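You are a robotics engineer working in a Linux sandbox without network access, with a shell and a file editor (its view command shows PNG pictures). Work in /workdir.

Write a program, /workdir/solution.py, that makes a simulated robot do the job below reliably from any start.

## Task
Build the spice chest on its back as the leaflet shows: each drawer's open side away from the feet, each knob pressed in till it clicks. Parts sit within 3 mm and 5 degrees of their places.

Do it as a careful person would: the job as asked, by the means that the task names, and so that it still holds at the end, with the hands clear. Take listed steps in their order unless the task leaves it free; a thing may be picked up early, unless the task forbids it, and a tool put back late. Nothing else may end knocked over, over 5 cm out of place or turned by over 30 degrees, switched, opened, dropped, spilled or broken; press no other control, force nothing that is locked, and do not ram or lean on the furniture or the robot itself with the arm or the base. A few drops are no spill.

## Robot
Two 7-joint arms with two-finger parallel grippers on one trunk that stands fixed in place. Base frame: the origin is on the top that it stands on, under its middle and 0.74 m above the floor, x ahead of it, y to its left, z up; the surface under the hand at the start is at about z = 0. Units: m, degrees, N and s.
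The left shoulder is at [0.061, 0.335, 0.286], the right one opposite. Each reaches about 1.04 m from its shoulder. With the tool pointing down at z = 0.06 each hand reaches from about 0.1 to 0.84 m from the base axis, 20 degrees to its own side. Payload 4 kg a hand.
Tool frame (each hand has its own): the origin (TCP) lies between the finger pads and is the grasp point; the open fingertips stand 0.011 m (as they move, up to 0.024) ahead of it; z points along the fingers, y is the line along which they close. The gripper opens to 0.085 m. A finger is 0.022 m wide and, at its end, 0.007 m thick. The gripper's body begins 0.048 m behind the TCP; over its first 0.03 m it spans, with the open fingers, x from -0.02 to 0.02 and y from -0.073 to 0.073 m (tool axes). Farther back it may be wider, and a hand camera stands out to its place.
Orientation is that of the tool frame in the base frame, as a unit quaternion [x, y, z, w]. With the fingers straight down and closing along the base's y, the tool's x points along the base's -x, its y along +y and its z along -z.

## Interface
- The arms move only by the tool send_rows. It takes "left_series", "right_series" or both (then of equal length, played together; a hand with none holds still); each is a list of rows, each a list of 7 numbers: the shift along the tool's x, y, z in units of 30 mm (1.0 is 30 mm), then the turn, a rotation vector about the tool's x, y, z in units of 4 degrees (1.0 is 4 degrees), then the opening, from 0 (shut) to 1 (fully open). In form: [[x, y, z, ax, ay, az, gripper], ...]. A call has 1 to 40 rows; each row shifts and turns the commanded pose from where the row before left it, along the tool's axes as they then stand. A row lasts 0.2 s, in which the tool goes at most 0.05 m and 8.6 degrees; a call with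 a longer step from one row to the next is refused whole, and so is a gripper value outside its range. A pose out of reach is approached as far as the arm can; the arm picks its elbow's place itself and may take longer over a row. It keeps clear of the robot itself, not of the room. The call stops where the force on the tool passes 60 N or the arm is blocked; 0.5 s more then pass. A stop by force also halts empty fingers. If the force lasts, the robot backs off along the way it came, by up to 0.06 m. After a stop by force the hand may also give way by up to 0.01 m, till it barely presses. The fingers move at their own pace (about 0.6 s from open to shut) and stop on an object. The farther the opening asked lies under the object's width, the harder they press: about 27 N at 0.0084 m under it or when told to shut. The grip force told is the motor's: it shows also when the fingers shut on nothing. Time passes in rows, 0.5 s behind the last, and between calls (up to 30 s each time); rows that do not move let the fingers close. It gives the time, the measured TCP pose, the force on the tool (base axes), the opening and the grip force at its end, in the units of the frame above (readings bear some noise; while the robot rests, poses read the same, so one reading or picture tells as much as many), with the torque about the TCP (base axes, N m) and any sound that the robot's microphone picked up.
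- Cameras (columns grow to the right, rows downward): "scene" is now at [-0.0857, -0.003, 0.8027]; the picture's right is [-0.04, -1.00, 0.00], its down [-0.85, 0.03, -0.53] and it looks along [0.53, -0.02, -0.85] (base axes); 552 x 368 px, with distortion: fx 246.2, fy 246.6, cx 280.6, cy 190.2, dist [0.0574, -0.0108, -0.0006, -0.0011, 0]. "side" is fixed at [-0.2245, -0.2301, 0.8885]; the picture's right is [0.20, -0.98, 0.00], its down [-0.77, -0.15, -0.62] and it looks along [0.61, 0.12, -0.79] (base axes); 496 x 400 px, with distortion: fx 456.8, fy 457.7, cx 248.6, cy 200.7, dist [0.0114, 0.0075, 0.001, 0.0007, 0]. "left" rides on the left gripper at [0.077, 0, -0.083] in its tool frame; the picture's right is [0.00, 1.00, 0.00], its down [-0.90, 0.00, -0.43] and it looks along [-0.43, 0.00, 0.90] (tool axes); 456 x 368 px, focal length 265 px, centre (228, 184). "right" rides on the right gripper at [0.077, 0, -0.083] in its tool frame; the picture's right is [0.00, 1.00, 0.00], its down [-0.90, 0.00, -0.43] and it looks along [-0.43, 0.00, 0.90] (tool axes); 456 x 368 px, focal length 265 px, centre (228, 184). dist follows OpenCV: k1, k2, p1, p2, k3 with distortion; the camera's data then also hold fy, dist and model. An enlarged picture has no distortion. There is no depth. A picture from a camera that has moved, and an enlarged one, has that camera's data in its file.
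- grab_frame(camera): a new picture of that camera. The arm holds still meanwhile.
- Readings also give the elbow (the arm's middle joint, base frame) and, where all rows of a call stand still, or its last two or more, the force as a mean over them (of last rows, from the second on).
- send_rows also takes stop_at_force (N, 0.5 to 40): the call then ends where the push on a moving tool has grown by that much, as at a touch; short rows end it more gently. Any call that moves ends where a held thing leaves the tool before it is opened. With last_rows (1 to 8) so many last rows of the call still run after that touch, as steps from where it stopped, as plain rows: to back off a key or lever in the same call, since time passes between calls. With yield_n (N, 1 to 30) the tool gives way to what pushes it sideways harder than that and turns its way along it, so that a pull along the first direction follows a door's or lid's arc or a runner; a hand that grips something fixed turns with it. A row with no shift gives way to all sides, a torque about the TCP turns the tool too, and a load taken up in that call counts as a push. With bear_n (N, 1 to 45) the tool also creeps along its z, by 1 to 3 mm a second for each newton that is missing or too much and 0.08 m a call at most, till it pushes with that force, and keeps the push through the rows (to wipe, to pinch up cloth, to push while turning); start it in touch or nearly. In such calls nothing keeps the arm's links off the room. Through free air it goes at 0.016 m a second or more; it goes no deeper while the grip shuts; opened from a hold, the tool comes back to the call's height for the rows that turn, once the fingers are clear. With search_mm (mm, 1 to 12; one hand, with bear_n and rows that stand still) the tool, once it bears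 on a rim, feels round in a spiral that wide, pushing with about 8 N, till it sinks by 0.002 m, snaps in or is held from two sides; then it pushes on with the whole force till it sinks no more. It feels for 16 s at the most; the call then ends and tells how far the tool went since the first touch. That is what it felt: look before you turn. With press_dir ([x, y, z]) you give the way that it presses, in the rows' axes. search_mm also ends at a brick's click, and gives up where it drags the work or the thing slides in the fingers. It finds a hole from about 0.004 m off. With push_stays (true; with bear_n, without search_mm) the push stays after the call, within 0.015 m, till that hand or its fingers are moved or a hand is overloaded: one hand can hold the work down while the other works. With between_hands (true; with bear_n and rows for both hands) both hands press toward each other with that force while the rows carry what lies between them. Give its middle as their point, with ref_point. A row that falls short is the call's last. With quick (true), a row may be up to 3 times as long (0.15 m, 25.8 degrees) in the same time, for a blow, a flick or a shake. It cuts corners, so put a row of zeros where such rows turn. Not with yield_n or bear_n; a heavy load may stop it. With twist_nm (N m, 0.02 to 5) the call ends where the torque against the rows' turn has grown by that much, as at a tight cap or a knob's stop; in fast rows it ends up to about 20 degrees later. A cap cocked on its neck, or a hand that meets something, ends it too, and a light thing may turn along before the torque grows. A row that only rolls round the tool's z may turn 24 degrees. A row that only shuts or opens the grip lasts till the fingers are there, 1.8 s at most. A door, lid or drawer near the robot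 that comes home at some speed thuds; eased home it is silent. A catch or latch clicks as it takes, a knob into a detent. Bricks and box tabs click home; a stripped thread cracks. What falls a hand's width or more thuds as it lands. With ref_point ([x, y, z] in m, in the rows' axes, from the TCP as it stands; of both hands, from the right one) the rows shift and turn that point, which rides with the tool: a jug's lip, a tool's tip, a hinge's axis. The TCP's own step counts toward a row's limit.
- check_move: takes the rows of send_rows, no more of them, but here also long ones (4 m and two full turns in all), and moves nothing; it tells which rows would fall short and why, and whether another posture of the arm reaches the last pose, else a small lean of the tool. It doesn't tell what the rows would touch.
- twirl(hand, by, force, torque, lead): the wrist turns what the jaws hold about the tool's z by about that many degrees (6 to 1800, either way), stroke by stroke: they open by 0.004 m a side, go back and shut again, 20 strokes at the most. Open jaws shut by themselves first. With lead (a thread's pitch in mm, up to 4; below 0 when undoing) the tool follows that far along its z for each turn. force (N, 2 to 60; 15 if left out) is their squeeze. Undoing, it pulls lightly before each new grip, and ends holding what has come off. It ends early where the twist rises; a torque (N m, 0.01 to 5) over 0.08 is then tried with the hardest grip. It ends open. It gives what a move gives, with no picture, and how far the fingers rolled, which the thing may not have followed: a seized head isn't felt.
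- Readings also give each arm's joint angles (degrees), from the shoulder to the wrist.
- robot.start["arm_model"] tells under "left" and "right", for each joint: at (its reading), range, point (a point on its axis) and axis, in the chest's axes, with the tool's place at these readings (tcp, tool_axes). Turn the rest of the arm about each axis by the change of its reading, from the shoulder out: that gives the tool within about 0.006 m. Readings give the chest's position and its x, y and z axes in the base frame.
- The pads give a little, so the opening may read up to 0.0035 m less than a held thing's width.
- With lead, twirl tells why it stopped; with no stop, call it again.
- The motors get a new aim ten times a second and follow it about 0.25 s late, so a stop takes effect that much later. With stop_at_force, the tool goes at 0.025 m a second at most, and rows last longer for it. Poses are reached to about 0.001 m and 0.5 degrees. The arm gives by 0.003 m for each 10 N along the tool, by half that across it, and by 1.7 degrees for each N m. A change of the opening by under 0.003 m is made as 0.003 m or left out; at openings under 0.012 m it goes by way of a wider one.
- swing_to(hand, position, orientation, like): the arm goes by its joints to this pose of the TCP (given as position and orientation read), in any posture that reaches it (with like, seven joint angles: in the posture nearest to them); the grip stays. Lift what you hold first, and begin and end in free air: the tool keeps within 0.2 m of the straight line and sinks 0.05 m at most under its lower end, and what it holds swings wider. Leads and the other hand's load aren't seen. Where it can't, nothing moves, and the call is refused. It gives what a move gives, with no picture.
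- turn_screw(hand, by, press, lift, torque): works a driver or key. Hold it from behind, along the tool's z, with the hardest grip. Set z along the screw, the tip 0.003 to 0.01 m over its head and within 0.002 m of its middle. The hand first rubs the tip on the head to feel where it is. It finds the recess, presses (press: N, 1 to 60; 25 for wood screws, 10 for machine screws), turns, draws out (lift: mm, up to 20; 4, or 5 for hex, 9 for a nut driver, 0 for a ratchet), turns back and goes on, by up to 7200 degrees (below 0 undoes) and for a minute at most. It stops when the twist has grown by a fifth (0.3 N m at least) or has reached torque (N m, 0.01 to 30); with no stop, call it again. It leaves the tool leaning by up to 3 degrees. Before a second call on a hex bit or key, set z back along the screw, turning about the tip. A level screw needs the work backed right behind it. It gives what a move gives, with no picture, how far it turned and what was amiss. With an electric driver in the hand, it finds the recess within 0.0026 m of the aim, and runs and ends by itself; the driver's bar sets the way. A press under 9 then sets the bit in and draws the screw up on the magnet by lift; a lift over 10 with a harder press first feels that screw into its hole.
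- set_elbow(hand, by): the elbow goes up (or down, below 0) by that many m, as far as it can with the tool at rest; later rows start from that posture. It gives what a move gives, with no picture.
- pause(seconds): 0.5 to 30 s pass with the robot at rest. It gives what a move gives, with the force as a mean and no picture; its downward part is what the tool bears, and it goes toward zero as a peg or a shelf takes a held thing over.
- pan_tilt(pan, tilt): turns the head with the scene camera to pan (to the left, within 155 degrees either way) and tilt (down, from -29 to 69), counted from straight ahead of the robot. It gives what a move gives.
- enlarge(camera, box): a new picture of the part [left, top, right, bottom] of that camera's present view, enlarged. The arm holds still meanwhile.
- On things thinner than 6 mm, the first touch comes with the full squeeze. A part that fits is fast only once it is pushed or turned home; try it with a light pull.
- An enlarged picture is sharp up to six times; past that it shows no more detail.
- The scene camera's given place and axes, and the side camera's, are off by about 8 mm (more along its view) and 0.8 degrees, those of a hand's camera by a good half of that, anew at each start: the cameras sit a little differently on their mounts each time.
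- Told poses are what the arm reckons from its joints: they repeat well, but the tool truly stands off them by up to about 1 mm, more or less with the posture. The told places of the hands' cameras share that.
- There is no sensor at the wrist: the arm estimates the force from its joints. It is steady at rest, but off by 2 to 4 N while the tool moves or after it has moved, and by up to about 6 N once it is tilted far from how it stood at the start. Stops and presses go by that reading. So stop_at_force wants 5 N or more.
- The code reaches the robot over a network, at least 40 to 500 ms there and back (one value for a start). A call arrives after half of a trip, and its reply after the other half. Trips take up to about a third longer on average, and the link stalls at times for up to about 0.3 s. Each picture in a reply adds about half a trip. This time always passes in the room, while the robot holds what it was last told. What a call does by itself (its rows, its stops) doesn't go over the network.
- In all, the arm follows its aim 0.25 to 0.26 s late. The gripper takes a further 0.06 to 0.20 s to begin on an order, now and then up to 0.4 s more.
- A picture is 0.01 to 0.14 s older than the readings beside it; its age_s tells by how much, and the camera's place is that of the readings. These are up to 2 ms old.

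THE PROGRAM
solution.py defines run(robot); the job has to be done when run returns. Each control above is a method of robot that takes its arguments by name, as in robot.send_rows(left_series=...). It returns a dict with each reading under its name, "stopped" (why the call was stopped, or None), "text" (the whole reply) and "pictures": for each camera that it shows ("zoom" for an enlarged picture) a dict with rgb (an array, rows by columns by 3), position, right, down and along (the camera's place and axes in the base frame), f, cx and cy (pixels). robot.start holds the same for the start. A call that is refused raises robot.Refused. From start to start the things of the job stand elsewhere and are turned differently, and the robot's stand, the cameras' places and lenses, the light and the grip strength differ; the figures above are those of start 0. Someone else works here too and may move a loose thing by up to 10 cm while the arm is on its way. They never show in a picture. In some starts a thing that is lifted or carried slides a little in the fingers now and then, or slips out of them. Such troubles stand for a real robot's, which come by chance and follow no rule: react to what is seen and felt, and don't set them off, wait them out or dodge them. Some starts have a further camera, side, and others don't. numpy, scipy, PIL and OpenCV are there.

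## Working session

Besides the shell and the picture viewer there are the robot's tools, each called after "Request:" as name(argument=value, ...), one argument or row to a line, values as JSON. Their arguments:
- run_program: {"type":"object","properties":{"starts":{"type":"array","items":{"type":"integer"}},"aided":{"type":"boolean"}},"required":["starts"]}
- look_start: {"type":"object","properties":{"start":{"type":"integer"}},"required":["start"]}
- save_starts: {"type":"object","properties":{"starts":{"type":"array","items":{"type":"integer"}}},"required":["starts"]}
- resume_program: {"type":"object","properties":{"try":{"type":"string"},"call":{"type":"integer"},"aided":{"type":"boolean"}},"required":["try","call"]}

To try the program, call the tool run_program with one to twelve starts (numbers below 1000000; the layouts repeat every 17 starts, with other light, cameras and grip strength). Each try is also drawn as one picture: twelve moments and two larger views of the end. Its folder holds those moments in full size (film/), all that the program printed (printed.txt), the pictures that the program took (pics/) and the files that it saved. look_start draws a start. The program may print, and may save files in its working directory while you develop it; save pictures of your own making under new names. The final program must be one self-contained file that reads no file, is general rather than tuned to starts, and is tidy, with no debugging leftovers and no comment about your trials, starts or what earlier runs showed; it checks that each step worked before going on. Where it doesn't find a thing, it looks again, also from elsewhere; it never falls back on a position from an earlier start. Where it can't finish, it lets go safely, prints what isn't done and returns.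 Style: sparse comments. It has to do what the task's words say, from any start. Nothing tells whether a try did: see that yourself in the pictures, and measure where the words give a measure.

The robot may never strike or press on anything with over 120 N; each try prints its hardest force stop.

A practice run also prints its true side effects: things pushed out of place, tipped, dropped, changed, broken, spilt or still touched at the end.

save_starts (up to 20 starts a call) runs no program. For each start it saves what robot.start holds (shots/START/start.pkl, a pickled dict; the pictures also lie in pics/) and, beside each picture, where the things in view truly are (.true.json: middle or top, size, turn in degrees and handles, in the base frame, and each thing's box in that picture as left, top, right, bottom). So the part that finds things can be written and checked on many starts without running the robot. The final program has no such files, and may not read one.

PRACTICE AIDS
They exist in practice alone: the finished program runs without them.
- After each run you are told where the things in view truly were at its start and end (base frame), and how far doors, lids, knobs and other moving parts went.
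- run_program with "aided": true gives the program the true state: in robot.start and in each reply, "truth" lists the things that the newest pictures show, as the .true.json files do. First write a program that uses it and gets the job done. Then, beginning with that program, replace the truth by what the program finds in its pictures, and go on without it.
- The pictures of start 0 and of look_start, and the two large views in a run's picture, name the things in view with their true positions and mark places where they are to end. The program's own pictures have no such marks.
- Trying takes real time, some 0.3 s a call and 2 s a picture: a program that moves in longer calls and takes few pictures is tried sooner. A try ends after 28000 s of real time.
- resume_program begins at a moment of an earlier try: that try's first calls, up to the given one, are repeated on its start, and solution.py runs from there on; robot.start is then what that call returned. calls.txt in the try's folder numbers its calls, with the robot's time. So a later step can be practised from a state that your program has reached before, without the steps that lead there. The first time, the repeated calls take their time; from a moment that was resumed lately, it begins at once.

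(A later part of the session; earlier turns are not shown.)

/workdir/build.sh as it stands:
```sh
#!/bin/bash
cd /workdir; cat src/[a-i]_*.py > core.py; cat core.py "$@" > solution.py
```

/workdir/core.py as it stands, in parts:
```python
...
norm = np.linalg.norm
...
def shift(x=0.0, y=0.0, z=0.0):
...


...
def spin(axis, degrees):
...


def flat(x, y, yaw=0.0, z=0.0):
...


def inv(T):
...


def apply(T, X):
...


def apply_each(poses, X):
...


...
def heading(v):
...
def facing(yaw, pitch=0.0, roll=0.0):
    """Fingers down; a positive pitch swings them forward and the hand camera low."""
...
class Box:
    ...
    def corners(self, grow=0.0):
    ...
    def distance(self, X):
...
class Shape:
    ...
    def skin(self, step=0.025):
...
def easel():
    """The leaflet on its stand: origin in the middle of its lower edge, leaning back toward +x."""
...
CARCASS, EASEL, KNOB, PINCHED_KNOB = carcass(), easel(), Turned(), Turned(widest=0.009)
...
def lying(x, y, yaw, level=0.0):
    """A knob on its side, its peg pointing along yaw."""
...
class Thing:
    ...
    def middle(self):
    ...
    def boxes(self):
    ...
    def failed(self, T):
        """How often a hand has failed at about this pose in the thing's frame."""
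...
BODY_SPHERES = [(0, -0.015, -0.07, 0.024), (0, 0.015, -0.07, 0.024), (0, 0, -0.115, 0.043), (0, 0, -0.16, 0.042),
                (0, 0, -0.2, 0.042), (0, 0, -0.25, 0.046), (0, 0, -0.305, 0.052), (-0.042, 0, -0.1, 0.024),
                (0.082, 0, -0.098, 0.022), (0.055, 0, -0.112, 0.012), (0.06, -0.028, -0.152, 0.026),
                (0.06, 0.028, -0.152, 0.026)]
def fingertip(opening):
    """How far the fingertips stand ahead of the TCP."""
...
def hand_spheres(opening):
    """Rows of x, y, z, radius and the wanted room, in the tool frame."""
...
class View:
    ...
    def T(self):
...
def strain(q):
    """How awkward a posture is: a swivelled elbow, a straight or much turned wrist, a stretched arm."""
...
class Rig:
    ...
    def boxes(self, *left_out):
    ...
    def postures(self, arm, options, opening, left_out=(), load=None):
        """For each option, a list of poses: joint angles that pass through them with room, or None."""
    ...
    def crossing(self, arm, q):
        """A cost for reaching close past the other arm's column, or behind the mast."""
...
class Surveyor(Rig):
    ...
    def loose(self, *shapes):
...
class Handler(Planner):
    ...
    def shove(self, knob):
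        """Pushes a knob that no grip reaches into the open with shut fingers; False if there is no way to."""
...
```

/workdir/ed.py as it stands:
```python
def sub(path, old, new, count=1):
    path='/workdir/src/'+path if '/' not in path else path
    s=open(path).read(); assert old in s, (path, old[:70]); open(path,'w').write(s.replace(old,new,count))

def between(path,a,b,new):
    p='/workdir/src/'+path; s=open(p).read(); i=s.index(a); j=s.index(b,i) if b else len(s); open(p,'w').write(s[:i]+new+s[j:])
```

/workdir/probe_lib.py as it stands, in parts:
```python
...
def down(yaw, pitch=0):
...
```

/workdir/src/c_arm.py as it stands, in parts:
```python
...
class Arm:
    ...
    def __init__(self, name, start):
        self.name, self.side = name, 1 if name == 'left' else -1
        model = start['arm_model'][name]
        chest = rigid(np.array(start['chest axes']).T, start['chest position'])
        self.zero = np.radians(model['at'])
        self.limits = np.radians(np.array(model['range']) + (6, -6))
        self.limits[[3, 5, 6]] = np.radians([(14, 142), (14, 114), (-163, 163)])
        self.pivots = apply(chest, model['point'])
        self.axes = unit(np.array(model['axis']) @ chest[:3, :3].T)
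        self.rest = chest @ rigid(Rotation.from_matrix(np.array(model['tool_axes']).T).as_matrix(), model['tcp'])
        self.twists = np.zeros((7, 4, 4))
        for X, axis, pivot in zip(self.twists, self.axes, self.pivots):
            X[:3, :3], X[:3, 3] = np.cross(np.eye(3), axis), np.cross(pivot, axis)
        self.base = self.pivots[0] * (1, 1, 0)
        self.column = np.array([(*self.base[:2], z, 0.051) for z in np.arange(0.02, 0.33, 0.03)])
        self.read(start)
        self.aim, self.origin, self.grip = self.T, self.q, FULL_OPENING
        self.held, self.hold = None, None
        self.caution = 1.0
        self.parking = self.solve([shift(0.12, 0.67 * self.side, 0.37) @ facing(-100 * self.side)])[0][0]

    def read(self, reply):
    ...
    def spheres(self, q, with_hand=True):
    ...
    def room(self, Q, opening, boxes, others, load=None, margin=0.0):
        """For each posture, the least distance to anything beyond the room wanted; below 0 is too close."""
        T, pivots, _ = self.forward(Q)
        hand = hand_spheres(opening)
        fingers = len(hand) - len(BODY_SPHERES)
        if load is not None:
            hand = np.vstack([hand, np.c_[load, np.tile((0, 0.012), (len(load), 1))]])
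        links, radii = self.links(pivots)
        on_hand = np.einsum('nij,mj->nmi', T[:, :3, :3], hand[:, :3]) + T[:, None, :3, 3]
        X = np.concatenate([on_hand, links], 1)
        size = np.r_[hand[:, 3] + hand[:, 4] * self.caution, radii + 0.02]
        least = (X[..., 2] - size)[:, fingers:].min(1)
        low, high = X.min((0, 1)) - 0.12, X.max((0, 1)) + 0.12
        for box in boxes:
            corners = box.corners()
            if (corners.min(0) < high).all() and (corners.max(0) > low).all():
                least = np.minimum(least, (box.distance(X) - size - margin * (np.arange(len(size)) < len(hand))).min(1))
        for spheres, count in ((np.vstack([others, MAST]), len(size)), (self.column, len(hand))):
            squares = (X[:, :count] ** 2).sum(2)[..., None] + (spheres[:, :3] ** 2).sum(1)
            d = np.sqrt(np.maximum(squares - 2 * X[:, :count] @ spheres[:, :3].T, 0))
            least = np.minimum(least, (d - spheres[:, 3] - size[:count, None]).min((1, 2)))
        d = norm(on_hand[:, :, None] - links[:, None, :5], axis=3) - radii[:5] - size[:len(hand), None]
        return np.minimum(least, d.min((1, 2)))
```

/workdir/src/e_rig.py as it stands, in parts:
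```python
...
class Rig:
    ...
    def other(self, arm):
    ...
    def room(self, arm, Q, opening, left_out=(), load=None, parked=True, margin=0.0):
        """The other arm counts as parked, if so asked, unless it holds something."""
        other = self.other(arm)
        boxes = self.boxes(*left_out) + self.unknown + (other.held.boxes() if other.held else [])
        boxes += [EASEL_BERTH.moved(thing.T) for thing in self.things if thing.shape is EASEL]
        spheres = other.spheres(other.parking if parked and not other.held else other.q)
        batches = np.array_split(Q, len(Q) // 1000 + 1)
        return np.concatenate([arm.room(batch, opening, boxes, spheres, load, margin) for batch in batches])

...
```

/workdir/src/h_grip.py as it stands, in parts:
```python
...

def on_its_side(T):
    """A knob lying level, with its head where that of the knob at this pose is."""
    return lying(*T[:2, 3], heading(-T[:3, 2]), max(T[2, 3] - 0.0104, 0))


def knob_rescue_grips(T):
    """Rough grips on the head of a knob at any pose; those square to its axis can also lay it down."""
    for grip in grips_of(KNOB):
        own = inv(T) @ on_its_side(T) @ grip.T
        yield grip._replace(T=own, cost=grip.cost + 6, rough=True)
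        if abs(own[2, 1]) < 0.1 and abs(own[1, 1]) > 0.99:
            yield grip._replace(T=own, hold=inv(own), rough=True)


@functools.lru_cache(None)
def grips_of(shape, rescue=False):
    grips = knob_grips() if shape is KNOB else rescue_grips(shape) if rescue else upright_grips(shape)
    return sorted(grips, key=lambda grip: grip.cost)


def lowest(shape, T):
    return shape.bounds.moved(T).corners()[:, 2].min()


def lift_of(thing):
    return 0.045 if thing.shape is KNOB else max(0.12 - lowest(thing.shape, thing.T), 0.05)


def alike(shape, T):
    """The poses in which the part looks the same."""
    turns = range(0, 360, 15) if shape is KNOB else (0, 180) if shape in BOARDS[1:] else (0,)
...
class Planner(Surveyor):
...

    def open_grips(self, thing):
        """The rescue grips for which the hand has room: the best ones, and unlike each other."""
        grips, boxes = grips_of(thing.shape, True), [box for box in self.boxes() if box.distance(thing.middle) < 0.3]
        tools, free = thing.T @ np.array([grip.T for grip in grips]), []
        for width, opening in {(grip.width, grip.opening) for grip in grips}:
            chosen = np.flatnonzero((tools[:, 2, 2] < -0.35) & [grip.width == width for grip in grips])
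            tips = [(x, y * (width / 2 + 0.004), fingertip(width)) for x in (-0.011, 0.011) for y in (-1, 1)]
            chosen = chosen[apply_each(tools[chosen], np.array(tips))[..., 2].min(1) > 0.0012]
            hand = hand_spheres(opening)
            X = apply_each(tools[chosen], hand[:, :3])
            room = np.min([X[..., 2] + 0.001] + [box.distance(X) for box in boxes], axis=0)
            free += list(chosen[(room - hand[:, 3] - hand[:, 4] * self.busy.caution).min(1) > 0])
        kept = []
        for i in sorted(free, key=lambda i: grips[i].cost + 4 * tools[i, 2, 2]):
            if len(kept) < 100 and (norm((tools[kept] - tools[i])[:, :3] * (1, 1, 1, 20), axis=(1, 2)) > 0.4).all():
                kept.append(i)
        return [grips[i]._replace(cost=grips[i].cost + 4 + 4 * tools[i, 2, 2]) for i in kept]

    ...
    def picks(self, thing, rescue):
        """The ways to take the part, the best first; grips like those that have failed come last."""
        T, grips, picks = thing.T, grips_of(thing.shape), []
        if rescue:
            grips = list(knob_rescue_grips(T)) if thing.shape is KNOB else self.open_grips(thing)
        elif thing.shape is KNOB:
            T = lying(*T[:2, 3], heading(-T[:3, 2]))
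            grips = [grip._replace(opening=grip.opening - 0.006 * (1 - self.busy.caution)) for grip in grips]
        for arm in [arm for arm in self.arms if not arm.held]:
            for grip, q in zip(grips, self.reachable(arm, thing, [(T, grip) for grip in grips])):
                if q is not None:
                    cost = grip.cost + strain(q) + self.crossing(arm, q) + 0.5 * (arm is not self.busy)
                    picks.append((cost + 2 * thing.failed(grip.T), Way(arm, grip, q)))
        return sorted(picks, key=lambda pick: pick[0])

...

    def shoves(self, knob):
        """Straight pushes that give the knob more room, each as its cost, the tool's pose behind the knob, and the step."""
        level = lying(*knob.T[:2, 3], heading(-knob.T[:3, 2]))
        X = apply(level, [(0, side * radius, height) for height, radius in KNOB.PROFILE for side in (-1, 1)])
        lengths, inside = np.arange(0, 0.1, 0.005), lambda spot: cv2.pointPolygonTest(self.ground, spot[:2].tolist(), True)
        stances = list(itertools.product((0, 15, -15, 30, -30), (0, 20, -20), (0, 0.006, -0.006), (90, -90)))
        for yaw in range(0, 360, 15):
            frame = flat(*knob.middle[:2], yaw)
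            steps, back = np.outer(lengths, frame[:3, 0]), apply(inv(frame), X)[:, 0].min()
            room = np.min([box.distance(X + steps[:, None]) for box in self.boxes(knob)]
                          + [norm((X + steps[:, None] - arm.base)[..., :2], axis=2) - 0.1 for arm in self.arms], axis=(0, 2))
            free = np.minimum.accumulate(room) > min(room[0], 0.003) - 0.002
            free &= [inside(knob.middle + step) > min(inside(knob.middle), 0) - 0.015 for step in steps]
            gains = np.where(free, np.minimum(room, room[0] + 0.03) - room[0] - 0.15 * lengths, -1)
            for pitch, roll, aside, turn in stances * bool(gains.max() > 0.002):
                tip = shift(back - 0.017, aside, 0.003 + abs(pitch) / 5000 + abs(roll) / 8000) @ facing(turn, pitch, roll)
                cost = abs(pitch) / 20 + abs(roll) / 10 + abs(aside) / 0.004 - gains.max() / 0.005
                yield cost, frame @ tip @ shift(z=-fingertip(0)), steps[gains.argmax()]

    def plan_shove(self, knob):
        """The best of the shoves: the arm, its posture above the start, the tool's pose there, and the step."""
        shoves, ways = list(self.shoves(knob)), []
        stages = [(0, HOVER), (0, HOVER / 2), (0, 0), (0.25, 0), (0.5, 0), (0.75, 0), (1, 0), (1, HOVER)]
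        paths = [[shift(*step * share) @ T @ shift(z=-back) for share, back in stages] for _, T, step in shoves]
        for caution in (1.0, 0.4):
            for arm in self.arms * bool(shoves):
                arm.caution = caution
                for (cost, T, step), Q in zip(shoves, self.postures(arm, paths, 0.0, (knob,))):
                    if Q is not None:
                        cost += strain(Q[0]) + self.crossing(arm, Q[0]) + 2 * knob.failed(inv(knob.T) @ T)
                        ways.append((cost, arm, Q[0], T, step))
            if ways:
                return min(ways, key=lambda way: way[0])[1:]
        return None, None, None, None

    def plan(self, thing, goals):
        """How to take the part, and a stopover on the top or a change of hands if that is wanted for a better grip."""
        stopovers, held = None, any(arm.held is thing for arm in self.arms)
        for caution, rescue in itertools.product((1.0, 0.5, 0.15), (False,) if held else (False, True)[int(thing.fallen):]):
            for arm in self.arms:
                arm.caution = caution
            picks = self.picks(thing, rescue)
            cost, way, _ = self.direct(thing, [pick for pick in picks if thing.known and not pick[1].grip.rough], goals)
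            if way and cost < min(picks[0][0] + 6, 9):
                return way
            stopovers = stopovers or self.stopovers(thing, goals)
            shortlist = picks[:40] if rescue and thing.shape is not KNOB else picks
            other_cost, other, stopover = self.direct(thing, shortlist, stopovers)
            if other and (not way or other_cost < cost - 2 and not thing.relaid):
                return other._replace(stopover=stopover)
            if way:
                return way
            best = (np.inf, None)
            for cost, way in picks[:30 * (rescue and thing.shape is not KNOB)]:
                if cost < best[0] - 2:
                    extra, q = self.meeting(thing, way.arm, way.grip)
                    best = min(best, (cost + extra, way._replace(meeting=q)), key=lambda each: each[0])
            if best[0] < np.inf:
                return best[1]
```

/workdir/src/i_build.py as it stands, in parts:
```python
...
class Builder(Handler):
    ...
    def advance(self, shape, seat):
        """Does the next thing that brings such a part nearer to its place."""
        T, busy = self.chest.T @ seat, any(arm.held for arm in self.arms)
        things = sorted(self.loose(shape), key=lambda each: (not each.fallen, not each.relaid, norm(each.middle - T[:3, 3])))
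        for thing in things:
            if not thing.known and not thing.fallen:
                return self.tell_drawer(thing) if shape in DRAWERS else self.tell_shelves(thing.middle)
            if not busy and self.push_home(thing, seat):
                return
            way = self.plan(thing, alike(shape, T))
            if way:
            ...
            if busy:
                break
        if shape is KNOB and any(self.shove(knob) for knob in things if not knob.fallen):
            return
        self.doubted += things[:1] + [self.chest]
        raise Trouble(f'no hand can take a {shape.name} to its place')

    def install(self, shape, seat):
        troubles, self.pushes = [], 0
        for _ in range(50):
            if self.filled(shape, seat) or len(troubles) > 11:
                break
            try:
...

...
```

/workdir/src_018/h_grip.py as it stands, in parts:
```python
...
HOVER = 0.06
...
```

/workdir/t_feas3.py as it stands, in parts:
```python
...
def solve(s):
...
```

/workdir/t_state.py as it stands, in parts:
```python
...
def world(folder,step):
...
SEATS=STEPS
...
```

```bash
cd /workdir && cp -r src src_043 && cat > /tmp/e1.py <<'E'
from ed import *
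sub('c_arm.py', """        self.read(start)
""", """        self.guard = np.array([(*self.base[:2], z, 0.0625) for z in np.arange(0.046, 0.33, 0.02)])
        self.read(start)
""")
sub('c_arm.py', "(self.column, len(hand))):", "(np.vstack([self.column[0], self.guard]), len(hand))):")
sub('e_rig.py', """        spheres = other.spheres(other.parking if parked and not other.held else other.q)
""", """        spheres = np.vstack([other.guard, other.spheres(other.parking if parked and not other.held else other.q)])
""")
between('h_grip.py', 'def on_its_side', '@functools', '''def knob_rescue_grips(T):
    """Rough grips on the head of a knob at any pose; those square to its axis can also lay it down."""
    for turn in (0, 90, 180, 270) if abs(T[2, 2]) > 0.95 else (0,):
        spun = T @ spin('z', turn)
        level = lying(*T[:2, 3], heading(spun[:3, 1]) - 90, max(T[2, 3] - 0.0104, 0))
        for grip in grips_of(KNOB):
            own = inv(spun) @ level @ grip.T
            yield grip._replace(T=inv(T) @ spun @ own, cost=grip.cost + 6, rough=True)
            if abs(own[2, 1]) < 0.1 and abs(own[1, 1]) > 0.99:
                yield grip._replace(T=inv(T) @ spun @ own, hold=inv(own), rough=True)


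''')
sub('h_grip.py', '''grips like those that have failed come last."""''', '''grips like those that have failed come last, or not at all."""''')
sub('h_grip.py', """                if q is not None:
                    cost = grip.cost""", """                if q is not None and thing.failed(grip.T) < 3:
                    cost = grip.cost""")
sub('h_grip.py', """        level = lying(*knob.T[:2, 3], heading(-knob.T[:3, 2]))
        X = apply(level, [(0, side * radius, height) for height, radius in KNOB.PROFILE for side in (-1, 1)])
""", """        X = np.vstack([apply(knob.T @ spin('z', turn), KNOB.PROFILE @ [(0, 0, 1), (1, 0, 0)]) for turn in range(0, 360, 45)])
""")
sub('i_build.py', """        things = sorted(self.loose(shape), key=lambda each: (not each.fallen, not each.relaid, norm(each.middle - T[:3, 3])))
""", """        order = lambda thing: (len(thing.failures) // 3, not thing.fallen, not thing.relaid, norm(thing.middle - T[:3, 3]))
        things = sorted(self.loose(shape), key=order)
""")
sub('i_build.py', """for knob in things if not knob.fallen):
            return
""", """for knob in things if knob.T[2, 3] < 0.013):
            return
        for thing in things:
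            thing.failures.clear()
""")
sub('i_build.py', "len(troubles) > 11", "len(troubles) > 19")
sub('i_build.py', "for _ in range(50):", "for _ in range(70):")
E
PYTHONPATH=. python3 /tmp/e1.py && ./build.sh tail_dev.py && cat vv.py | head -30; cat > t_tmp.py <<'E'
from t_feas3 import *
m,s=world('041_start68',12)
print([(t.shape.name[:6],(t.middle*1000).round()) for t in s.things if t.seat is None])
ks=s.loose(KNOB)
for k in ks[1:]: s.things.remove(k)
k=ks[0]; k.T=flat(0.144,0.335,40,0.007)@spin('y',-179.5); print(k.fallen,k.middle)
goals=alike(KNOB,s.chest.T@SEATS[12][1])
t0=time.time(); way=s.plan(k,goals); print(time.time()-t0, way and (way.arm.name,way.arm.caution,way.grip.cost,k.T@way.grip.T,way.stopover))
t0=time.time(); arm,q,T,step=s.plan_shove(k); print(time.time()-t0, arm and (arm.name,arm.caution,T,step))
E
OPENBLAS_NUM_THREADS=1 python3 t_tmp.py
```

```text
from core import *
import pickle,glob,sys,time
from PIL import Image
def loadv(path):
    d=pickle.load(open(path+'/views.pkl','rb')); cams={}
    for n,c in d['cameras'].items():
        cams[n]=Camera.__new__(Camera); cams[n].__dict__.update(c)
    views=[]
    for tag,vd,name,fing in d['views']:
        v=View.__new__(View); v.__dict__.update(vd); v.rgb=cv2.imdecode(vd['rgb'],-1); v.clear=cv2.imdecode(vd['open'],-1).astype(np.float32)*9 if 'open' in vd else cv2.imdecode(vd['clear'],-1).astype(np.float32)/5000
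        v.image=cv2.GaussianBlur(v.rgb.astype(np.float32),(0,0),0.7); v.camera=cams[name]; v.fingers=[Box(*b) for b in fing]; v.tag=tag
        views.append(v)
    return d,cams,views
def overlay(v,items,boxes=(),k=2,reach=0.0005,shade=True):
    im=(v.rgb*(.6+.4*v.mask()[...,None]) if shade else v.rgb).astype(np.uint8); im=cv2.resize(im,None,fx=k,fy=k,interpolation=cv2.INTER_CUBIC)
    for shape,T in items:
        o=observe(shape,T,v,boxes,reach)
        if o is None: continue
        px=v.project(apply(T,o[0])); e=abs(((px-o[1])*o[2]).sum(1)); sl=max(0.8,0.0003*v.f/norm(v.T[:3,3]-T[:3,3]))
        for p,ok,ee in zip(px,o[3],e):
            cv2.circle(im,tuple(((p+.5)*k-.5).round().astype(int)),1,(0,255,0) if ok and ee<sl else (255,0,255) if ok else (0,0,255),-1)
    return im
def sheet(ims,cols,path='/tmp/m.png'):
    h=max(i.shape[0] for i in ims); w=max(i.shape[1] for i in ims); rows=-(-len(ims)//cols)
    out=np.zeros((rows*h,cols*w,3),np.uint8)
    for n,i in enumerate(ims): out[n//cols*h:n//cols*h+i.shape[0],n%cols*w:n%cols*w+i.shape[1]]=i
    Image.fromarray(out).save(path)
import json,os
def truth_of(start):
    out={}
[('leafle', array([425., 331., 130.])), ('carcas', array([444.,  36.,  47.])), ('rack', array([176.,  54.,  10.])), ('knob b', array([205., -95.,   9.])), ('knob', array([  96., -157.,    9.])), ('knob', array([ 137., -178.,    9.])), ('knob', array([223., 158.,   9.]))]
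True [0.14 0.34 0.02]
13.537206172943115 None
14.315231800079346 None
```

```bash
cd /workdir && sed -n 1,135p src/a_geom.py | grep -v '^$' | sed -n 8,125p; grep -n "def easel" -A16 src/b_shapes.py; cat t_feas2.py
```

```text
from scipy.spatial.transform import Rotation
norm = np.linalg.norm
LOG = lambda *a: None  #dev
class Trouble(Exception):
    """A step did not work out."""
class NoWay(Trouble):
    """An arm did not get where it should."""
class NotFound(Trouble):
    """A part was looked for everywhere."""
# ---------------------------------------------------------------- poses
def rigid(R=np.eye(3), t=(0, 0, 0)):
    T = np.eye(4)
    T[:3, :3], T[:3, 3] = R, t
    return T
def shift(x=0.0, y=0.0, z=0.0):
    return rigid(t=(x, y, z))
def twist(v):
    return rigid(cv2.Rodrigues(np.array(v[3:], float))[0], v[:3])
def rigids(rotations, places):
    T = np.tile(np.eye(4), (len(places), 1, 1))
    T[:, :3, :3], T[:, :3, 3] = rotations.as_matrix(), places
    return T
def untwist(T):
    return np.r_[T[:3, 3], Rotation.from_matrix(T[:3, :3]).as_rotvec()]
def spin(axis, degrees):
    return twist(np.eye(6)[3 + 'xyz'.index(axis)] * np.radians(degrees))
def flat(x, y, yaw=0.0, z=0.0):
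    return shift(x, y, z) @ spin('z', yaw)
def inv(T):
    return rigid(T[:3, :3].T, -T[:3, :3].T @ T[:3, 3])
def apply(T, X):
    return np.asarray(X, float) @ T[:3, :3].T + T[:3, 3]
def apply_each(poses, X):
    return X @ poses[:, :3, :3].swapaxes(1, 2) + poses[:, None, :3, 3]
def unit(v):
    return v / np.maximum(norm(v, axis=-1, keepdims=True), 1e-12)
def heading(v):
    return float(np.degrees(np.arctan2(v[1], v[0])))
def gap(A, B):
    v = untwist(inv(A) @ B)
    return norm(v[:3]), np.degrees(norm(v[3:]))
def blend(A, B, share):
    return A @ twist(untwist(inv(A) @ B) * share)
def line(A, B, step=0.015, turn=5.0):
    distance, angle = gap(A, B)
    n = int(np.ceil(max(distance / step, angle / turn, 1)))
    return [blend(A, B, (i + 1) / n) for i in range(n)]
def raised(T, height):
    return shift(z=height) @ T
def facing(yaw, pitch=0.0, roll=0.0):
    """Fingers down; a positive pitch swings them forward and the hand camera low."""
    return spin('z', yaw) @ spin('x', roll) @ spin('y', 180 - pitch)
class Box:
    def __init__(self, T, half):
        self.T, self.half = T, np.array(half, float)
    @staticmethod
    def between(low, high):
        low, high = np.array(low, float), np.array(high, float)
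        return Box(shift(*(low + high) / 2), abs(high - low) / 2)
    def moved(self, T):
        return Box(T @ self.T, self.half)
    def corners(self, grow=0.0):
        return apply(self.T, np.array(list(itertools.product((-1, 1), repeat=3))) * (self.half + grow))
    def distance(self, X):
        d = abs(apply(inv(self.T), X)) - self.half
        return norm(np.maximum(d, 0), axis=-1) + np.minimum(d.max(-1), 0)
    def cross(self, eye, X, grow=0.0):
        """The share of the way from the eye to each point at which it enters the box, and through which face."""
        eye = apply(inv(self.T), eye)
        d = apply(inv(self.T), X) - eye
        d[abs(d) < 1e-9] = 1e-9
        a, b = (-self.half - grow - eye) / d, (self.half + grow - eye) / d
        enter, leave = np.minimum(a, b), np.maximum(a, b).min(-1)
        return np.where((enter.max(-1) < leave) & (leave > 0), enter.max(-1), np.inf), enter.argmax(-1)
    def hides(self, eye, X, grow=-0.0003):
        return self.cross(eye, X, grow)[0] < 1
162:def easel():
163-    """The leaflet on its stand: origin in the middle of its lower edge, leaning back toward +x."""
164-    length, a = 0.302, 0.212
165-    sheet = Box.between((0, -a, -0.004), (length, a, 0)).moved(LEAN)
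166-    outline = chain(*apply(LEAN, [(0, -a, 0), (0, a, 0), (length, a, 0), (length, -a, 0), (0, -a, 0)]))
167-    return Shape('leaflet', None, [sheet, Box.between((0, -a, 0), (0.16, a, 0.004))], outline, step=0.012)
168-
169-
170-CARCASS, EASEL, KNOB, PINCHED_KNOB = carcass(), easel(), Turned(), Turned(widest=0.009)
171-EASEL_BERTH = Box.between((0.1, -0.232, -0.03), (0.322, 0.232, 0.014)).moved(LEAN)
172-HOLE = Shape('hole', None, [Box.between((-0.006, -0.006, DEPTH - 0.004), (0.006, 0.006, DEPTH))], [], holes=(0,))
173-RACK, BLOCK = slab('rack', 0.0915, 0.057, 0.02), slab('knob block', 0.072, 0.034, 0.0175)
174-SINGLE_SHELF, DOUBLE_SHELF = Board('single groove shelf', 0.173, 1), Board('double groove shelf', 0.173, 2)
175-WIDE_DIVIDER, NARROW_DIVIDER = Board('wide divider', 0.048), Board('narrow divider', 0.040)
176-LONG_DRAWER = Drawer('long drawer', 0.1646, 0.051, (-0.0433, 0.0433))
177-DEEP_DRAWER = Drawer('deep drawer', 0.078, 0.043, (0,))
178-SHALLOW_DRAWER = Drawer('shallow drawer', 0.078, 0.035, (0,))
from t_feas3 import *
rng=np.random.default_rng(int(sys.argv[1]))
for folder in sys.argv[2:]:
    m,s=world(folder,9); ks=s.loose(KNOB); P=np.array([k.middle[:2] for k in ks]); out=[]
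    for k in ks: s.things.remove(k)
    n=0
    while n<20:
        p=P[rng.integers(len(P))]+rng.normal(size=2)*0.05; th=Thing(KNOB,lying(*p,rng.uniform(0,360)))
        X=apply(th.T,KNOB.skin(.005)); ds=[(min(b.distance(X).min() for b in t.boxes()),t.shape.name) for t in s.things]+[(norm((X-a.base)[:,:2],axis=1).min()-.05,'col') for a in s.arms]
        ds.sort()
        if ds[0][0]<0 or ds[0][0]>.012 or p[0]<.07: continue
        n+=1; s.things.append(th); r=solve(s)
        if len(r)>1 or 'FAIL' in r[0]: print(folder,*r,[(round(float(d)*1000),nm[:5]) for d,nm in ds[:2]],flush=True)
        if th in s.things: s.things.remove(th)
    print(folder,'done',flush=True)
```

```bash
cd /workdir && cat > /tmp/e2.py <<'E'
from ed import *
sub('h_grip.py', '''def lowest(shape, T):
''', '''@functools.lru_cache(None)
def stances():
    """Poses of shut fingers just above the top and just behind x = 0, from which to push along x; and their costs."""
    fingers, poses, costs = hand_spheres(0)[:-len(BODY_SPHERES)], [], []
    for pitch, roll, turn, aside in itertools.product((0, 15, -15, 30, 45, 60), (0, 15, -15, 30, -30), (0, 90, 180, 270),
                                                      (0, 0.005, -0.005)):
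        T = facing(0, pitch, roll) @ spin('z', turn) @ shift(z=-fingertip(0))
        x, _, z = apply(T, fingers[:, :3]).T
        rise = 0.0035 - (z - fingers[:, 3]).min()
        poses.append(shift(-0.005 - (x + fingers[:, 3])[z + rise < 0.025].max(), aside, rise) @ T)
        costs.append(abs(pitch) / 20 + abs(roll) / 15 + abs(aside) / 0.004 + (turn % 180 == 0))
    return np.array(poses), np.array(costs)


def lowest(shape, T):
''')
between('h_grip.py', '    def open_grips', '        kept = []\n        for i in sorted(free', '''    def roomy(self, tools, opening, left_out=()):
        """For each of some poses that lie near each other, whether a hand by itself has room there."""
        hand = hand_spheres(opening)
        X = apply_each(tools, hand[:, :3])
        rooms = [X[..., 2] + 0.001] + [norm((X - arm.base)[..., :2], axis=2) - 0.05 for arm in self.arms]
        rooms += [box.distance(X) for box in self.boxes(*left_out) if (box.distance(tools[:1, :3, 3]) < 0.45).any()]
        return (np.min(rooms, axis=0) - hand[:, 3] - hand[:, 4] * self.busy.caution).min(1) > 0

    def open_grips(self, thing):
        """The rescue grips for which the hand has room: the best ones, and unlike each other."""
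        grips = grips_of(thing.shape, True)
        tools, free = thing.T @ np.array([grip.T for grip in grips]), []
        for width, opening in {(grip.width, grip.opening) for grip in grips}:
            chosen = np.flatnonzero((tools[:, 2, 2] < -0.35) & [grip.width == width for grip in grips])
            tips = [(x, y * (width / 2 + 0.004), fingertip(width)) for x in (-0.011, 0.011) for y in (-1, 1)]
            chosen = chosen[apply_each(tools[chosen], np.array(tips))[..., 2].min(1) > 0.0012]
            free += list(chosen[self.roomy(tools[chosen], opening)])
''')
between('h_grip.py', '    def shoves', '    def plan(self', '''    def shoves(self, knob):
        """Straight pushes that give the knob more room, each as its cost, the tool's pose behind the knob, and the step."""
        X = np.vstack([apply(knob.T @ spin('z', turn), KNOB.PROFILE @ [(0, 0, 1), (1, 0, 0)]) for turn in range(0, 360, 45)])
        lengths, inside = np.arange(0, 0.13, 0.005), lambda spot: cv2.pointPolygonTest(self.ground, spot[:2].tolist(), True)
        poses, costs = stances()
        for yaw in range(0, 360, 15):
            frame = flat(*knob.middle[:2], yaw)
            steps, tools = np.outer(lengths, frame[:3, 0]), frame @ shift(apply(inv(frame), X)[:, 0].min()) @ poses
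            room = np.min([box.distance(X + steps[:, None]) for box in self.boxes(knob)]
                          + [norm((X + steps[:, None] - arm.base)[..., :2], axis=2) - 0.1 for arm in self.arms], axis=(0, 2))
            free = np.minimum.accumulate(room) > min(room[0], 0.003) - 0.003
            free &= [inside(knob.middle + step) > min(inside(knob.middle), 0) - 0.015 for step in steps]
            gains = np.where(free, np.minimum(room, room[0] + 0.03) - room[0] - 0.12 * lengths, -1)
            if gains.max() > 0.002:
                step = steps[gains.argmax()]
                for i in np.flatnonzero(self.roomy(tools, 0, (knob,)) & self.roomy(shift(*step) @ tools, 0, (knob,))):
                    yield costs[i] - gains.max() / 0.005, tools[i], step

    def plan_shove(self, knob):
        """The best of the shoves: the arm, its posture above the start, the tool's pose there, and the step."""
        stages = [(0, HOVER), (0, HOVER / 2), (0, 0), (0.25, 0), (0.5, 0), (0.75, 0), (1, 0), (1, HOVER)]
        for caution in (1.0, 0.4):
            for arm in self.arms:
                arm.caution = caution
            shoves = [(cost + 2 * knob.failed(inv(knob.T) @ T), T, step) for cost, T, step in self.shoves(knob)]
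            shoves.sort(key=lambda shove: shove[0])
            for batch in [shoves[n:n + 200] for n in range(0, len(shoves), 200)]:
                paths = [[shift(*step * share) @ T @ shift(z=-back) for share, back in stages] for _, T, step in batch]
                ways = [(cost + strain(Q[0]) + self.crossing(arm, Q[0]), arm, Q[0], T, step) for arm in self.arms
                        for (cost, T, step), Q in zip(batch, self.postures(arm, paths, 0.0, (knob,))) if Q is not None]
                if ways:
                    return min(ways, key=lambda way: way[0])[1:]
        return None, None, None, None

''')
sub('h_grip.py', '''            T = lying(*T[:2, 3], heading(-T[:3, 2]))
            grips = [grip._replace(opening''', '''            T = lying(*T[:2, 3], heading(-T[:3, 2]))
        if thing.shape is KNOB:
            grips = [grip._replace(opening''')
E
PYTHONPATH=. python3 /tmp/e2.py && ./build.sh tail_dev.py && OPENBLAS_NUM_THREADS=1 python3 t_tmp.py
```

```text
[('leafle', array([425., 331., 130.])), ('carcas', array([444.,  36.,  47.])), ('rack', array([176.,  54.,  10.])), ('knob b', array([205., -95.,   9.])), ('knob', array([  96., -157.,    9.])), ('knob', array([ 137., -178.,    9.])), ('knob', array([223., 158.,   9.]))]
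True [0.14 0.34 0.02]
13.92652153968811 None
2.114941120147705 None
```

```bash
cd /workdir && cat > t_tmp2.py <<'E'
from t_feas3 import *
m,s=world('041_start68',12)
ks=s.loose(KNOB)
for k in ks[1:]: s.things.remove(k)
k=ks[0]; k.T=flat(0.144,0.335,40,0.007)@spin('y',-179.5)
for b in s.easel.boxes(): print((b.corners()*1000).round()[::2])
for a in s.arms: a.caution=0.4
sh=list(s.shoves(k)); print(len(sh), {tuple((st*1000).round()) for _,_,st in sh})
arm=s.arms[0]
stages = [(0, HOVER), (0, HOVER / 2), (0, 0), (0.25, 0), (0.5, 0), (0.75, 0), (1, 0), (1, HOVER)]
for c,T,step in sh[::max(len(sh)//25,1)]:
    P=[shift(*step * share) @ T @ shift(z=-back) for share, back in stages]
    Q,ok=arm.solve(P,np.radians(-35)); print((step*1000).round(),T[:3,2],ok*1,(s.room(arm,Q,0,(k,))*1000).round(),np.degrees(Q[2]).round())
E
OPENBLAS_NUM_THREADS=1 python3 t_tmp2.py
```

```text
[[638. 256.  -1.]
 [214. 253.  -3.]
 [636. 406. 260.]
 [212. 403. 259.]]
[[638. 252.   1.]
 [214. 249.  -1.]
 [637. 412.   1.]
 [213. 409.  -1.]]
32 {(np.float64(25.0), np.float64(-43.0), np.float64(0.0)), (np.float64(0.0), np.float64(55.0), np.float64(0.0)), (np.float64(28.0), np.float64(-28.0), np.float64(0.0)), (np.float64(-0.0), np.float64(-85.0), np.float64(0.0)), (np.float64(23.0), np.float64(39.0), np.float64(0.0)), (np.float64(30.0), np.float64(-18.0), np.float64(0.0)), (np.float64(17.0), np.float64(-63.0), np.float64(0.0))}
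[23. 39.  0.] [ 0.05  0.79 -0.61] [1 1 1 1 1 1 1 1] [ 20.   8.   6.   2.  -4.  -9. -15.  16.] [ 51.  64. -35. 136.  45.  58. -92.]
[23. 39.  0.] [ 0.05  0.79 -0.61] [1 1 1 1 1 1 1 1] [ 25.  13.  11.   6.  -3. -12. -19.  13.] [ 51.  64. -35. 135.  45.  59. -91.]
[ 0. 55.  0.] [ 0.    0.87 -0.5 ] [1 1 1 1 1 1 1 1] [ 34.  19.  13.  11.   7.  -0. -12.  10.] [  48.   69.  -35.  128.   41.   68. -128.]
[ 0. 55.  0.] [ 0.    0.87 -0.5 ] [1 1 1 1 1 1 1 1] [34. 23. 18. 16. 12.  2. -9. 15.] [  47.   69.  -35.  128.   42.   69. -127.]
[ -0. -85.   0.] [-0.35 -0.71 -0.61] [1 1 1 1 1 1 1 1] [ 34.  24.  15.  -3. -20. -19. -22. -40.] [-79.  63. -35. 128.  21.  52.  11.]
[ -0. -85.   0.] [-0.13 -0.87 -0.48] [1 1 1 1 1 1 1 1] [ 51.  33.  21.  18.   6.  -0. -11.  -4.] [-93.  69. -35. 124.  16.  56.  34.]
[ -0. -85.   0.] [-0.25 -0.87 -0.43] [1 1 1 1 1 1 1 1] [ 32.  19.   6.   6.   2. -16. -19.  -2.] [-88.  72. -35. 120.  17.  62.  18.]
[ -0. -85.   0.] [-0.25 -0.87 -0.43] [1 1 1 1 1 1 1 1] [ 32.  19.   6.   6.   3. -13. -14.  -2.] [-89.  72. -35. 120.  18.  62.  18.]
[ 17. -63.   0.] [-0.16 -0.77 -0.61] [1 1 1 1 1 1 1 1] [ 46.  29.  11.  10.   0.  -7. -15.   7.] [-91.  63. -35. 130.  20.  48. -81.]
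[ 17. -63.   0.] [-0.16 -0.77 -0.61] [1 1 1 1 1 1 1 1] [ 48.  29.  11.  11.   5.  -2. -14.   8.] [-90.  63. -35. 129.  19.  48. -80.]
[ 17. -63.   0.] [-0.16 -0.77 -0.61] [1 1 1 1 1 1 1 1] [ 41.  24.  15.  12.  -1. -15. -27.  -7.] [-91.  63. -35. 130.  20.  48.   9.]
[ 17. -63.   0.] [-0.16 -0.77 -0.61] [1 1 1 1 1 1 1 1] [ 37.  19.  10.  11.  -2. -16. -22.  -8.] [-92.  63. -35. 131.  21.  47.   9.]
[ 17. -63.   0.] [-0.02 -0.9  -0.43] [1 1 1 1 1 1 1 1] [32. 19.  6.  6.  6.  6. -6. 23.] [-102.   72.  -35.  124.   17.   57.   17.]
[ 17. -63.   0.] [-0.02 -0.9  -0.43] [1 1 1 1 1 1 1 1] [32. 19.  6.  6.  6.  6. -6. 28.] [-101.   72.  -35.  123.   16.   57.   17.]
[ 17. -63.   0.] [-0.02 -0.9  -0.43] [1 1 1 1 1 1 1 1] [32. 17.  6.  6.  6.  4. -6. 18.] [-103.   72.  -35.  124.   18.   57.   16.]
[ 25. -43.   0.] [-0.12 -0.65 -0.75] [1 1 1 1 1 0 0 1] [ 33.  17.  -2.  -7. -10. -11. -16.  -5.] [-91.  55. -35. 139.  25.  36. -96.]
[ 25. -43.   0.] [-0.12 -0.65 -0.75] [1 1 1 1 1 0 0 1] [ 35.  21.   3.  -2.  -5.  -6. -14.  -3.] [-90.  55. -35. 139.  24.  37. -95.]
[ 25. -43.   0.] [-0.12 -0.65 -0.75] [1 1 1 1 0 0 0 1] [ 23.  15.  10.   3.  -7. -16. -26. -14.] [-90.  55. -35. 140.  24.  35.  -6.]
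[ 25. -43.   0.] [-0.12 -0.65 -0.75] [1 1 1 1 1 0 0 1] [ 25.  20.  14.   5.  -5. -14. -23. -12.] [-89.  55. -35. 139.  23.  36.  -6.]
[ 25. -43.   0.] [-0.12 -0.65 -0.75] [1 1 1 1 0 0 0 1] [ 22.  10.   5.   2.  -9. -18. -28. -16.] [-91.  55. -35. 140.  26.  35.  -7.]
[ 25. -43.   0.] [ 0.05 -0.79 -0.61] [1 1 1 1 1 1 1 1] [27. 13.  9. 10.  4. -1. -5. 19.] [-105.   64.  -35.  134.   21.   43.    7.]
[ 25. -43.   0.] [ 0.05 -0.79 -0.61] [1 1 1 1 1 1 1 1] [32. 18. 14. 15.  8.  3. -2. 21.] [-104.   64.  -35.  133.   20.   43.    7.]
[ 25. -43.   0.] [ 0.05 -0.79 -0.61] [1 1 1 1 1 1 1 1] [ 22.   8.   5.   6.  -0.  -6. -10.  17.] [-105.   64.  -35.  134.   22.   43.    6.]
[ 25. -43.   0.] [ 0.22 -0.88 -0.43] [1 1 1 1 1 1 1 1] [ 23.  10.   6.   6.   4.  -4. -10.  17.] [-117.   73.  -35.  127.   19.   53.   15.]
[ 25. -43.   0.] [ 0.22 -0.88 -0.43] [1 1 1 1 1 1 1 1] [28. 15.  6.  6.  6.  1. -6. 22.] [-116.   73.  -35.  127.   18.   53.   15.]
[ 28. -28.   0.] [-0.16 -0.52 -0.84] [1 0 0 0 0 0 0 1] [  7.   6.  -3.  -2.  -8. -14. -20. -18.] [-84.  49. -35. 146.  32.  27. -31.]
[ 28. -28.   0.] [-0.16 -0.52 -0.84] [1 0 0 0 0 0 0 1] [ 10.   9.   2.   1.  -5. -11. -17. -15.] [-84.  49. -35. 145.  31.  28. -29.]
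[ 28. -28.   0.] [-0.16 -0.52 -0.84] [1 0 0 0 0 0 0 1] [  4.   3.  -8.  -7. -11. -17. -23. -21.] [-84.  49. -35. 147.  34.  27. -32.]
[ 28. -28.   0.] [ 0.05 -0.66 -0.75] [1 1 0 0 0 0 0 1] [16.  5. -5. -8. -9. -9. -8.  7.] [-103.   56.  -35.  143.   27.   31.  -10.]
[ 28. -28.   0.] [ 0.05 -0.66 -0.75] [1 1 0 0 0 0 0 1] [21. 10. -0. -3. -4. -4. -3. 10.] [-103.   55.  -35.  143.   25.   31.   -9.]
[ 30. -18.   0.] [-0.25 -0.43 -0.87] [1 0 0 0 0 0 0 1] [ -4.  -4. -12. -13. -17. -20. -24. -21.] [ -74.   47.  -35.  148.   39.   26. -148.]
[ 30. -18.   0.] [-0.25 -0.43 -0.87] [1 0 0 0 0 0 0 1] [ -4.  -4.  -9. -13. -17. -21. -25. -21.] [-74.  47. -35. 148.  38.  27. -57.]
```

```bash
cd /workdir && cat > /tmp/e3.py <<'E'
from ed import *
sub('h_grip.py', '''            if gains.max() > 0.002:
                step = steps[gains.argmax()]
                for i in np.flatnonzero(self.roomy(tools, 0, (knob,)) & self.roomy(shift(*step) @ tools, 0, (knob,))):
                    yield costs[i] - gains.max() / 0.005, tools[i], step
''', '''            for n in [n for n in (gains.argmax(), gains.argmax() // 2) if gains[n] > 0.001]:
                for i in np.flatnonzero(self.roomy(tools, 0, (knob,)) & self.roomy(shift(*steps[n]) @ tools, 0, (knob,))):
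                    yield costs[i] - gains[n] / 0.005, tools[i], steps[n]
''')
E
PYTHONPATH=. python3 /tmp/e3.py && ./build.sh tail_dev.py && export OPENBLAS_NUM_THREADS=1 && python3 t_tmp.py
cat > t_col.py <<'E'
from t_feas3 import *
rng=np.random.default_rng(int(sys.argv[1]))
for folder in sys.argv[2:]:
    m,s=world(folder,9); ks=s.loose(KNOB)
    for k in ks: s.things.remove(k)
    n=0
    while n<4:
        a=s.arms[rng.integers(2)]; d=rng.uniform(0.057,0.11); ang=rng.uniform(-130,40)*a.side
        p=(a.base+apply(spin('z',ang),(d,0,0)))[:2]; up=rng.random()<0.2
        th=Thing(KNOB,flat(*p,40,0.007)@spin('y',-179.5) if up else lying(*p,rng.uniform(0,360)))
        X=apply(th.T,KNOB.skin(.005)); ds=[(min(b.distance(X).min() for b in t.boxes()),t.shape.name) for t in s.things]+[(norm((X-a.base)[:,:2],axis=1).min()-.044,'col') for a in s.arms]
        ds.sort()
        if ds[0][0]<0: continue
        n+=1; s.things.append(th); t0=time.time(); r=solve(s)
        print(folder[4:],a.name,round(d*1000),round(ang),'up'*up,*[x[:32] for x in r],[(round(float(d)*1000),nm[:5]) for d,nm in ds[:2]],round(time.time()-t0),flush=True)
        if th in s.things: s.things.remove(th)
E
ls -d runs/041* | xargs -n1 basename | tr '\n' ' '
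F=($(ls -d runs/041* | xargs -n1 basename)); (timeout 560 python3 t_col.py 1 ${F[@]:0:5} > /tmp/c1.txt 2>&1 &  timeout 560 python3 t_col.py 2 ${F[@]:5:5} > /tmp/c2.txt 2>&1; wait); cat /tmp/c1.txt /tmp/c2.txt
```

```text
[('leafle', array([425., 331., 130.])), ('carcas', array([444.,  36.,  47.])), ('rack', array([176.,  54.,  10.])), ('knob b', array([205., -95.,   9.])), ('knob', array([  96., -157.,    9.])), ('knob', array([ 137., -178.,    9.])), ('knob', array([223., 158.,   9.]))]
True [0.14 0.34 0.02]
14.400697946548462 None
2.9646036624908447 ('left', 1.0, array([[-1.  , -0.  ,  0.  ,  0.14],
       [ 0.  ,  0.5 ,  0.87,  0.3 ],
       [-0.  ,  0.87, -0.5 ,  0.03],
       [ 0.  ,  0.  ,  0.  ,  1.  ]]), array([0.  , 0.03, 0.  ]))
041_start64 041_start65 041_start66 041_start67 041_start68 041_start69 041_start70 041_start72 041_start77 041_start79 start64 left 107 -105  0.0/1.0 [(37, 'col'), (135, 'carca')] 1
start64 right 79 -11  6.5/1.0S [(7, 'col'), (357, 'carca')] 3
start64 left 97 -39  4.7/0.5S [(39, 'carca'), (40, 'col')] 6
start64 left 73 -53 up SHOVE[104. 272.][24.  6.]c1.0z[  SHOVE[128. 278.][ -6. -24.]c1.0z 14.3/1.0S [(19, 'col'), (75, 'knob ')] 45
start65 left 83 37  7.4/1.0S [(14, 'col'), (49, 'knob ')] 3
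start65 left 72 -103  SHOVE[ 35. 259.][ 48. -28.]c1.0z 7.0/1.0S [(16, 'col'), (128, 'carca')] 16
start65 right 59 40  SHOVE[ 113. -289.][ 32. -32.]c1. 6.5/1.0S [(4, 'col'), (411, 'carca')] 15
start65 right 91 -15  7.4/1.0S [(32, 'col'), (460, 'carca')] 3
start66 left 84 -43  SHOVE[127. 280.][25. 25.]c1.0z[  SHOVE[151. 304.][ -0. -25.]c1.0z 8.3/1.0S [(29, 'col'), (48, 'carca')] 24
start66 right 100 14  5.3/1.0S [(43, 'col'), (410, 'carca')] 3
start66 right 103 50  5.3/1.0S [(46, 'col'), (373, 'carca')] 3
start66 right 95 -12  6.5/1.0S [(41, 'col'), (455, 'carca')] 3
start67 right 91 -7  6.5/1.0S [(34, 'col'), (448, 'carca')] 3
start67 left 104 -58  7.4/1.0S [(48, 'col'), (65, 'carca')] 3
start67 left 93 26  7.9/0.5S [(36, 'col'), (42, 'carca')] 5
start67 left 70 1  SHOVE[134. 323.][  6. -24.]c1.0z SHOVE[141. 299.][ -9. -34.]c1.0z 6.9/0.15S [(13, 'col'), (45, 'carca')] 32
start68 right 60 -10 up FAIL[ 120. -341.] [(2, 'col'), (198, 'knob ')] 17
start68 left 74 -12 up SHOVE[132. 314.][13. 22.]c1.0z[  SHOVE[145. 336.][ 13. -22.]c1.0z 13.9/0.15S [(16, 'col'), (67, 'leafl')] 47
start68 left 78 -129  SHOVE[  3. 273.][ 53. -53.]c1.0z 0.0/1.0 [(23, 'col'), (168, 'rack')] 10
start68 right 91 65  0.0/1.0 [(19, 'col'), (113, 'knob ')] 1
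start69 right 73 -8 up 13.4/1.0S [(15, 'col'), (218, 'knob ')] 6
start69 left 89 -6 up 6.3/1.0S [(31, 'col'), (154, 'rack')] 6
start69 right 72 18  7.9/1.0S [(15, 'col'), (172, 'knob ')] 2
start69 left 80 -16  SHOVE[131. 301.][28. 48.]c1.0z[- 0.0/1.0 [(18, 'col'), (126, 'rack')] 9
start70 right 93 63 up 6.0/1.0S [(36, 'col'), (281, 'carca')] 6
start70 right 75 43  SHOVE[ 116. -287.][ 32. -32.]c1. 7.0/0.15S [(11, 'col'), (316, 'carca')] 17
start70 right 106 50  5.3/1.0S [(52, 'col'), (273, 'carca')] 3
start70 left 63 -96  SHOVE[ 50. 260.][29. -8.]c1.0z[  SHOVE[ 79. 252.][25.  0.]c1.0z[  FAIL[104. 252.] [(7, 'col'), (34, 'carca')] 36
start72 left 91 -61  SHOVE[ 97. 246.][ 39. -10.]c1.0z 7.4/1.0S [(37, 'col'), (88, 'carca')] 15
start72 right 103 56  0.0/1.0 [(31, 'col'), (372, 'carca')] 1
start72 left 83 -12  SHOVE[133. 311.][ -8. -29.]c1.0z SHOVE[125. 282.][25. 25.]c1.0z[- SHOVE[150. 307.][ -0. -25.]c1.0z 6.5/1.0S [(11, 'col'), (41, 'carca')] 38
start72 right 68 113 up SHOVE[  33. -267.][26. 15.]c1.0z 13.4/1.0S [(12, 'col'), (416, 'carca')] 28
start77 right 81 -23  6.5/1.0S [(9, 'col'), (169, 'knob ')] 2
start77 right 109 29  0.0/1.0 [(46, 'col'), (87, 'knob ')] 1
start77 left 58 12 up FAIL[117. 342.] [(1, 'col'), (227, 'leafl')] 15
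start77 left 83 -25  6.5/1.0S [(30, 'col'), (197, 'leafl')] 2
start79 left 97 -32  7.4/1.0S [(26, 'col'), (212, 'leafl')] 3
start79 right 69 13  SHOVE[ 136. -312.][ 20. -35.]c1. 5.3/1.0S [(16, 'col'), (115, 'knob ')] 12
start79 right 73 -28  7.9/0.5S [(16, 'col'), (169, 'knob ')] 4
start79 left 58 11 up FAIL[116. 341.] [(0, 'col'), (232, 'leafl')] 15
```

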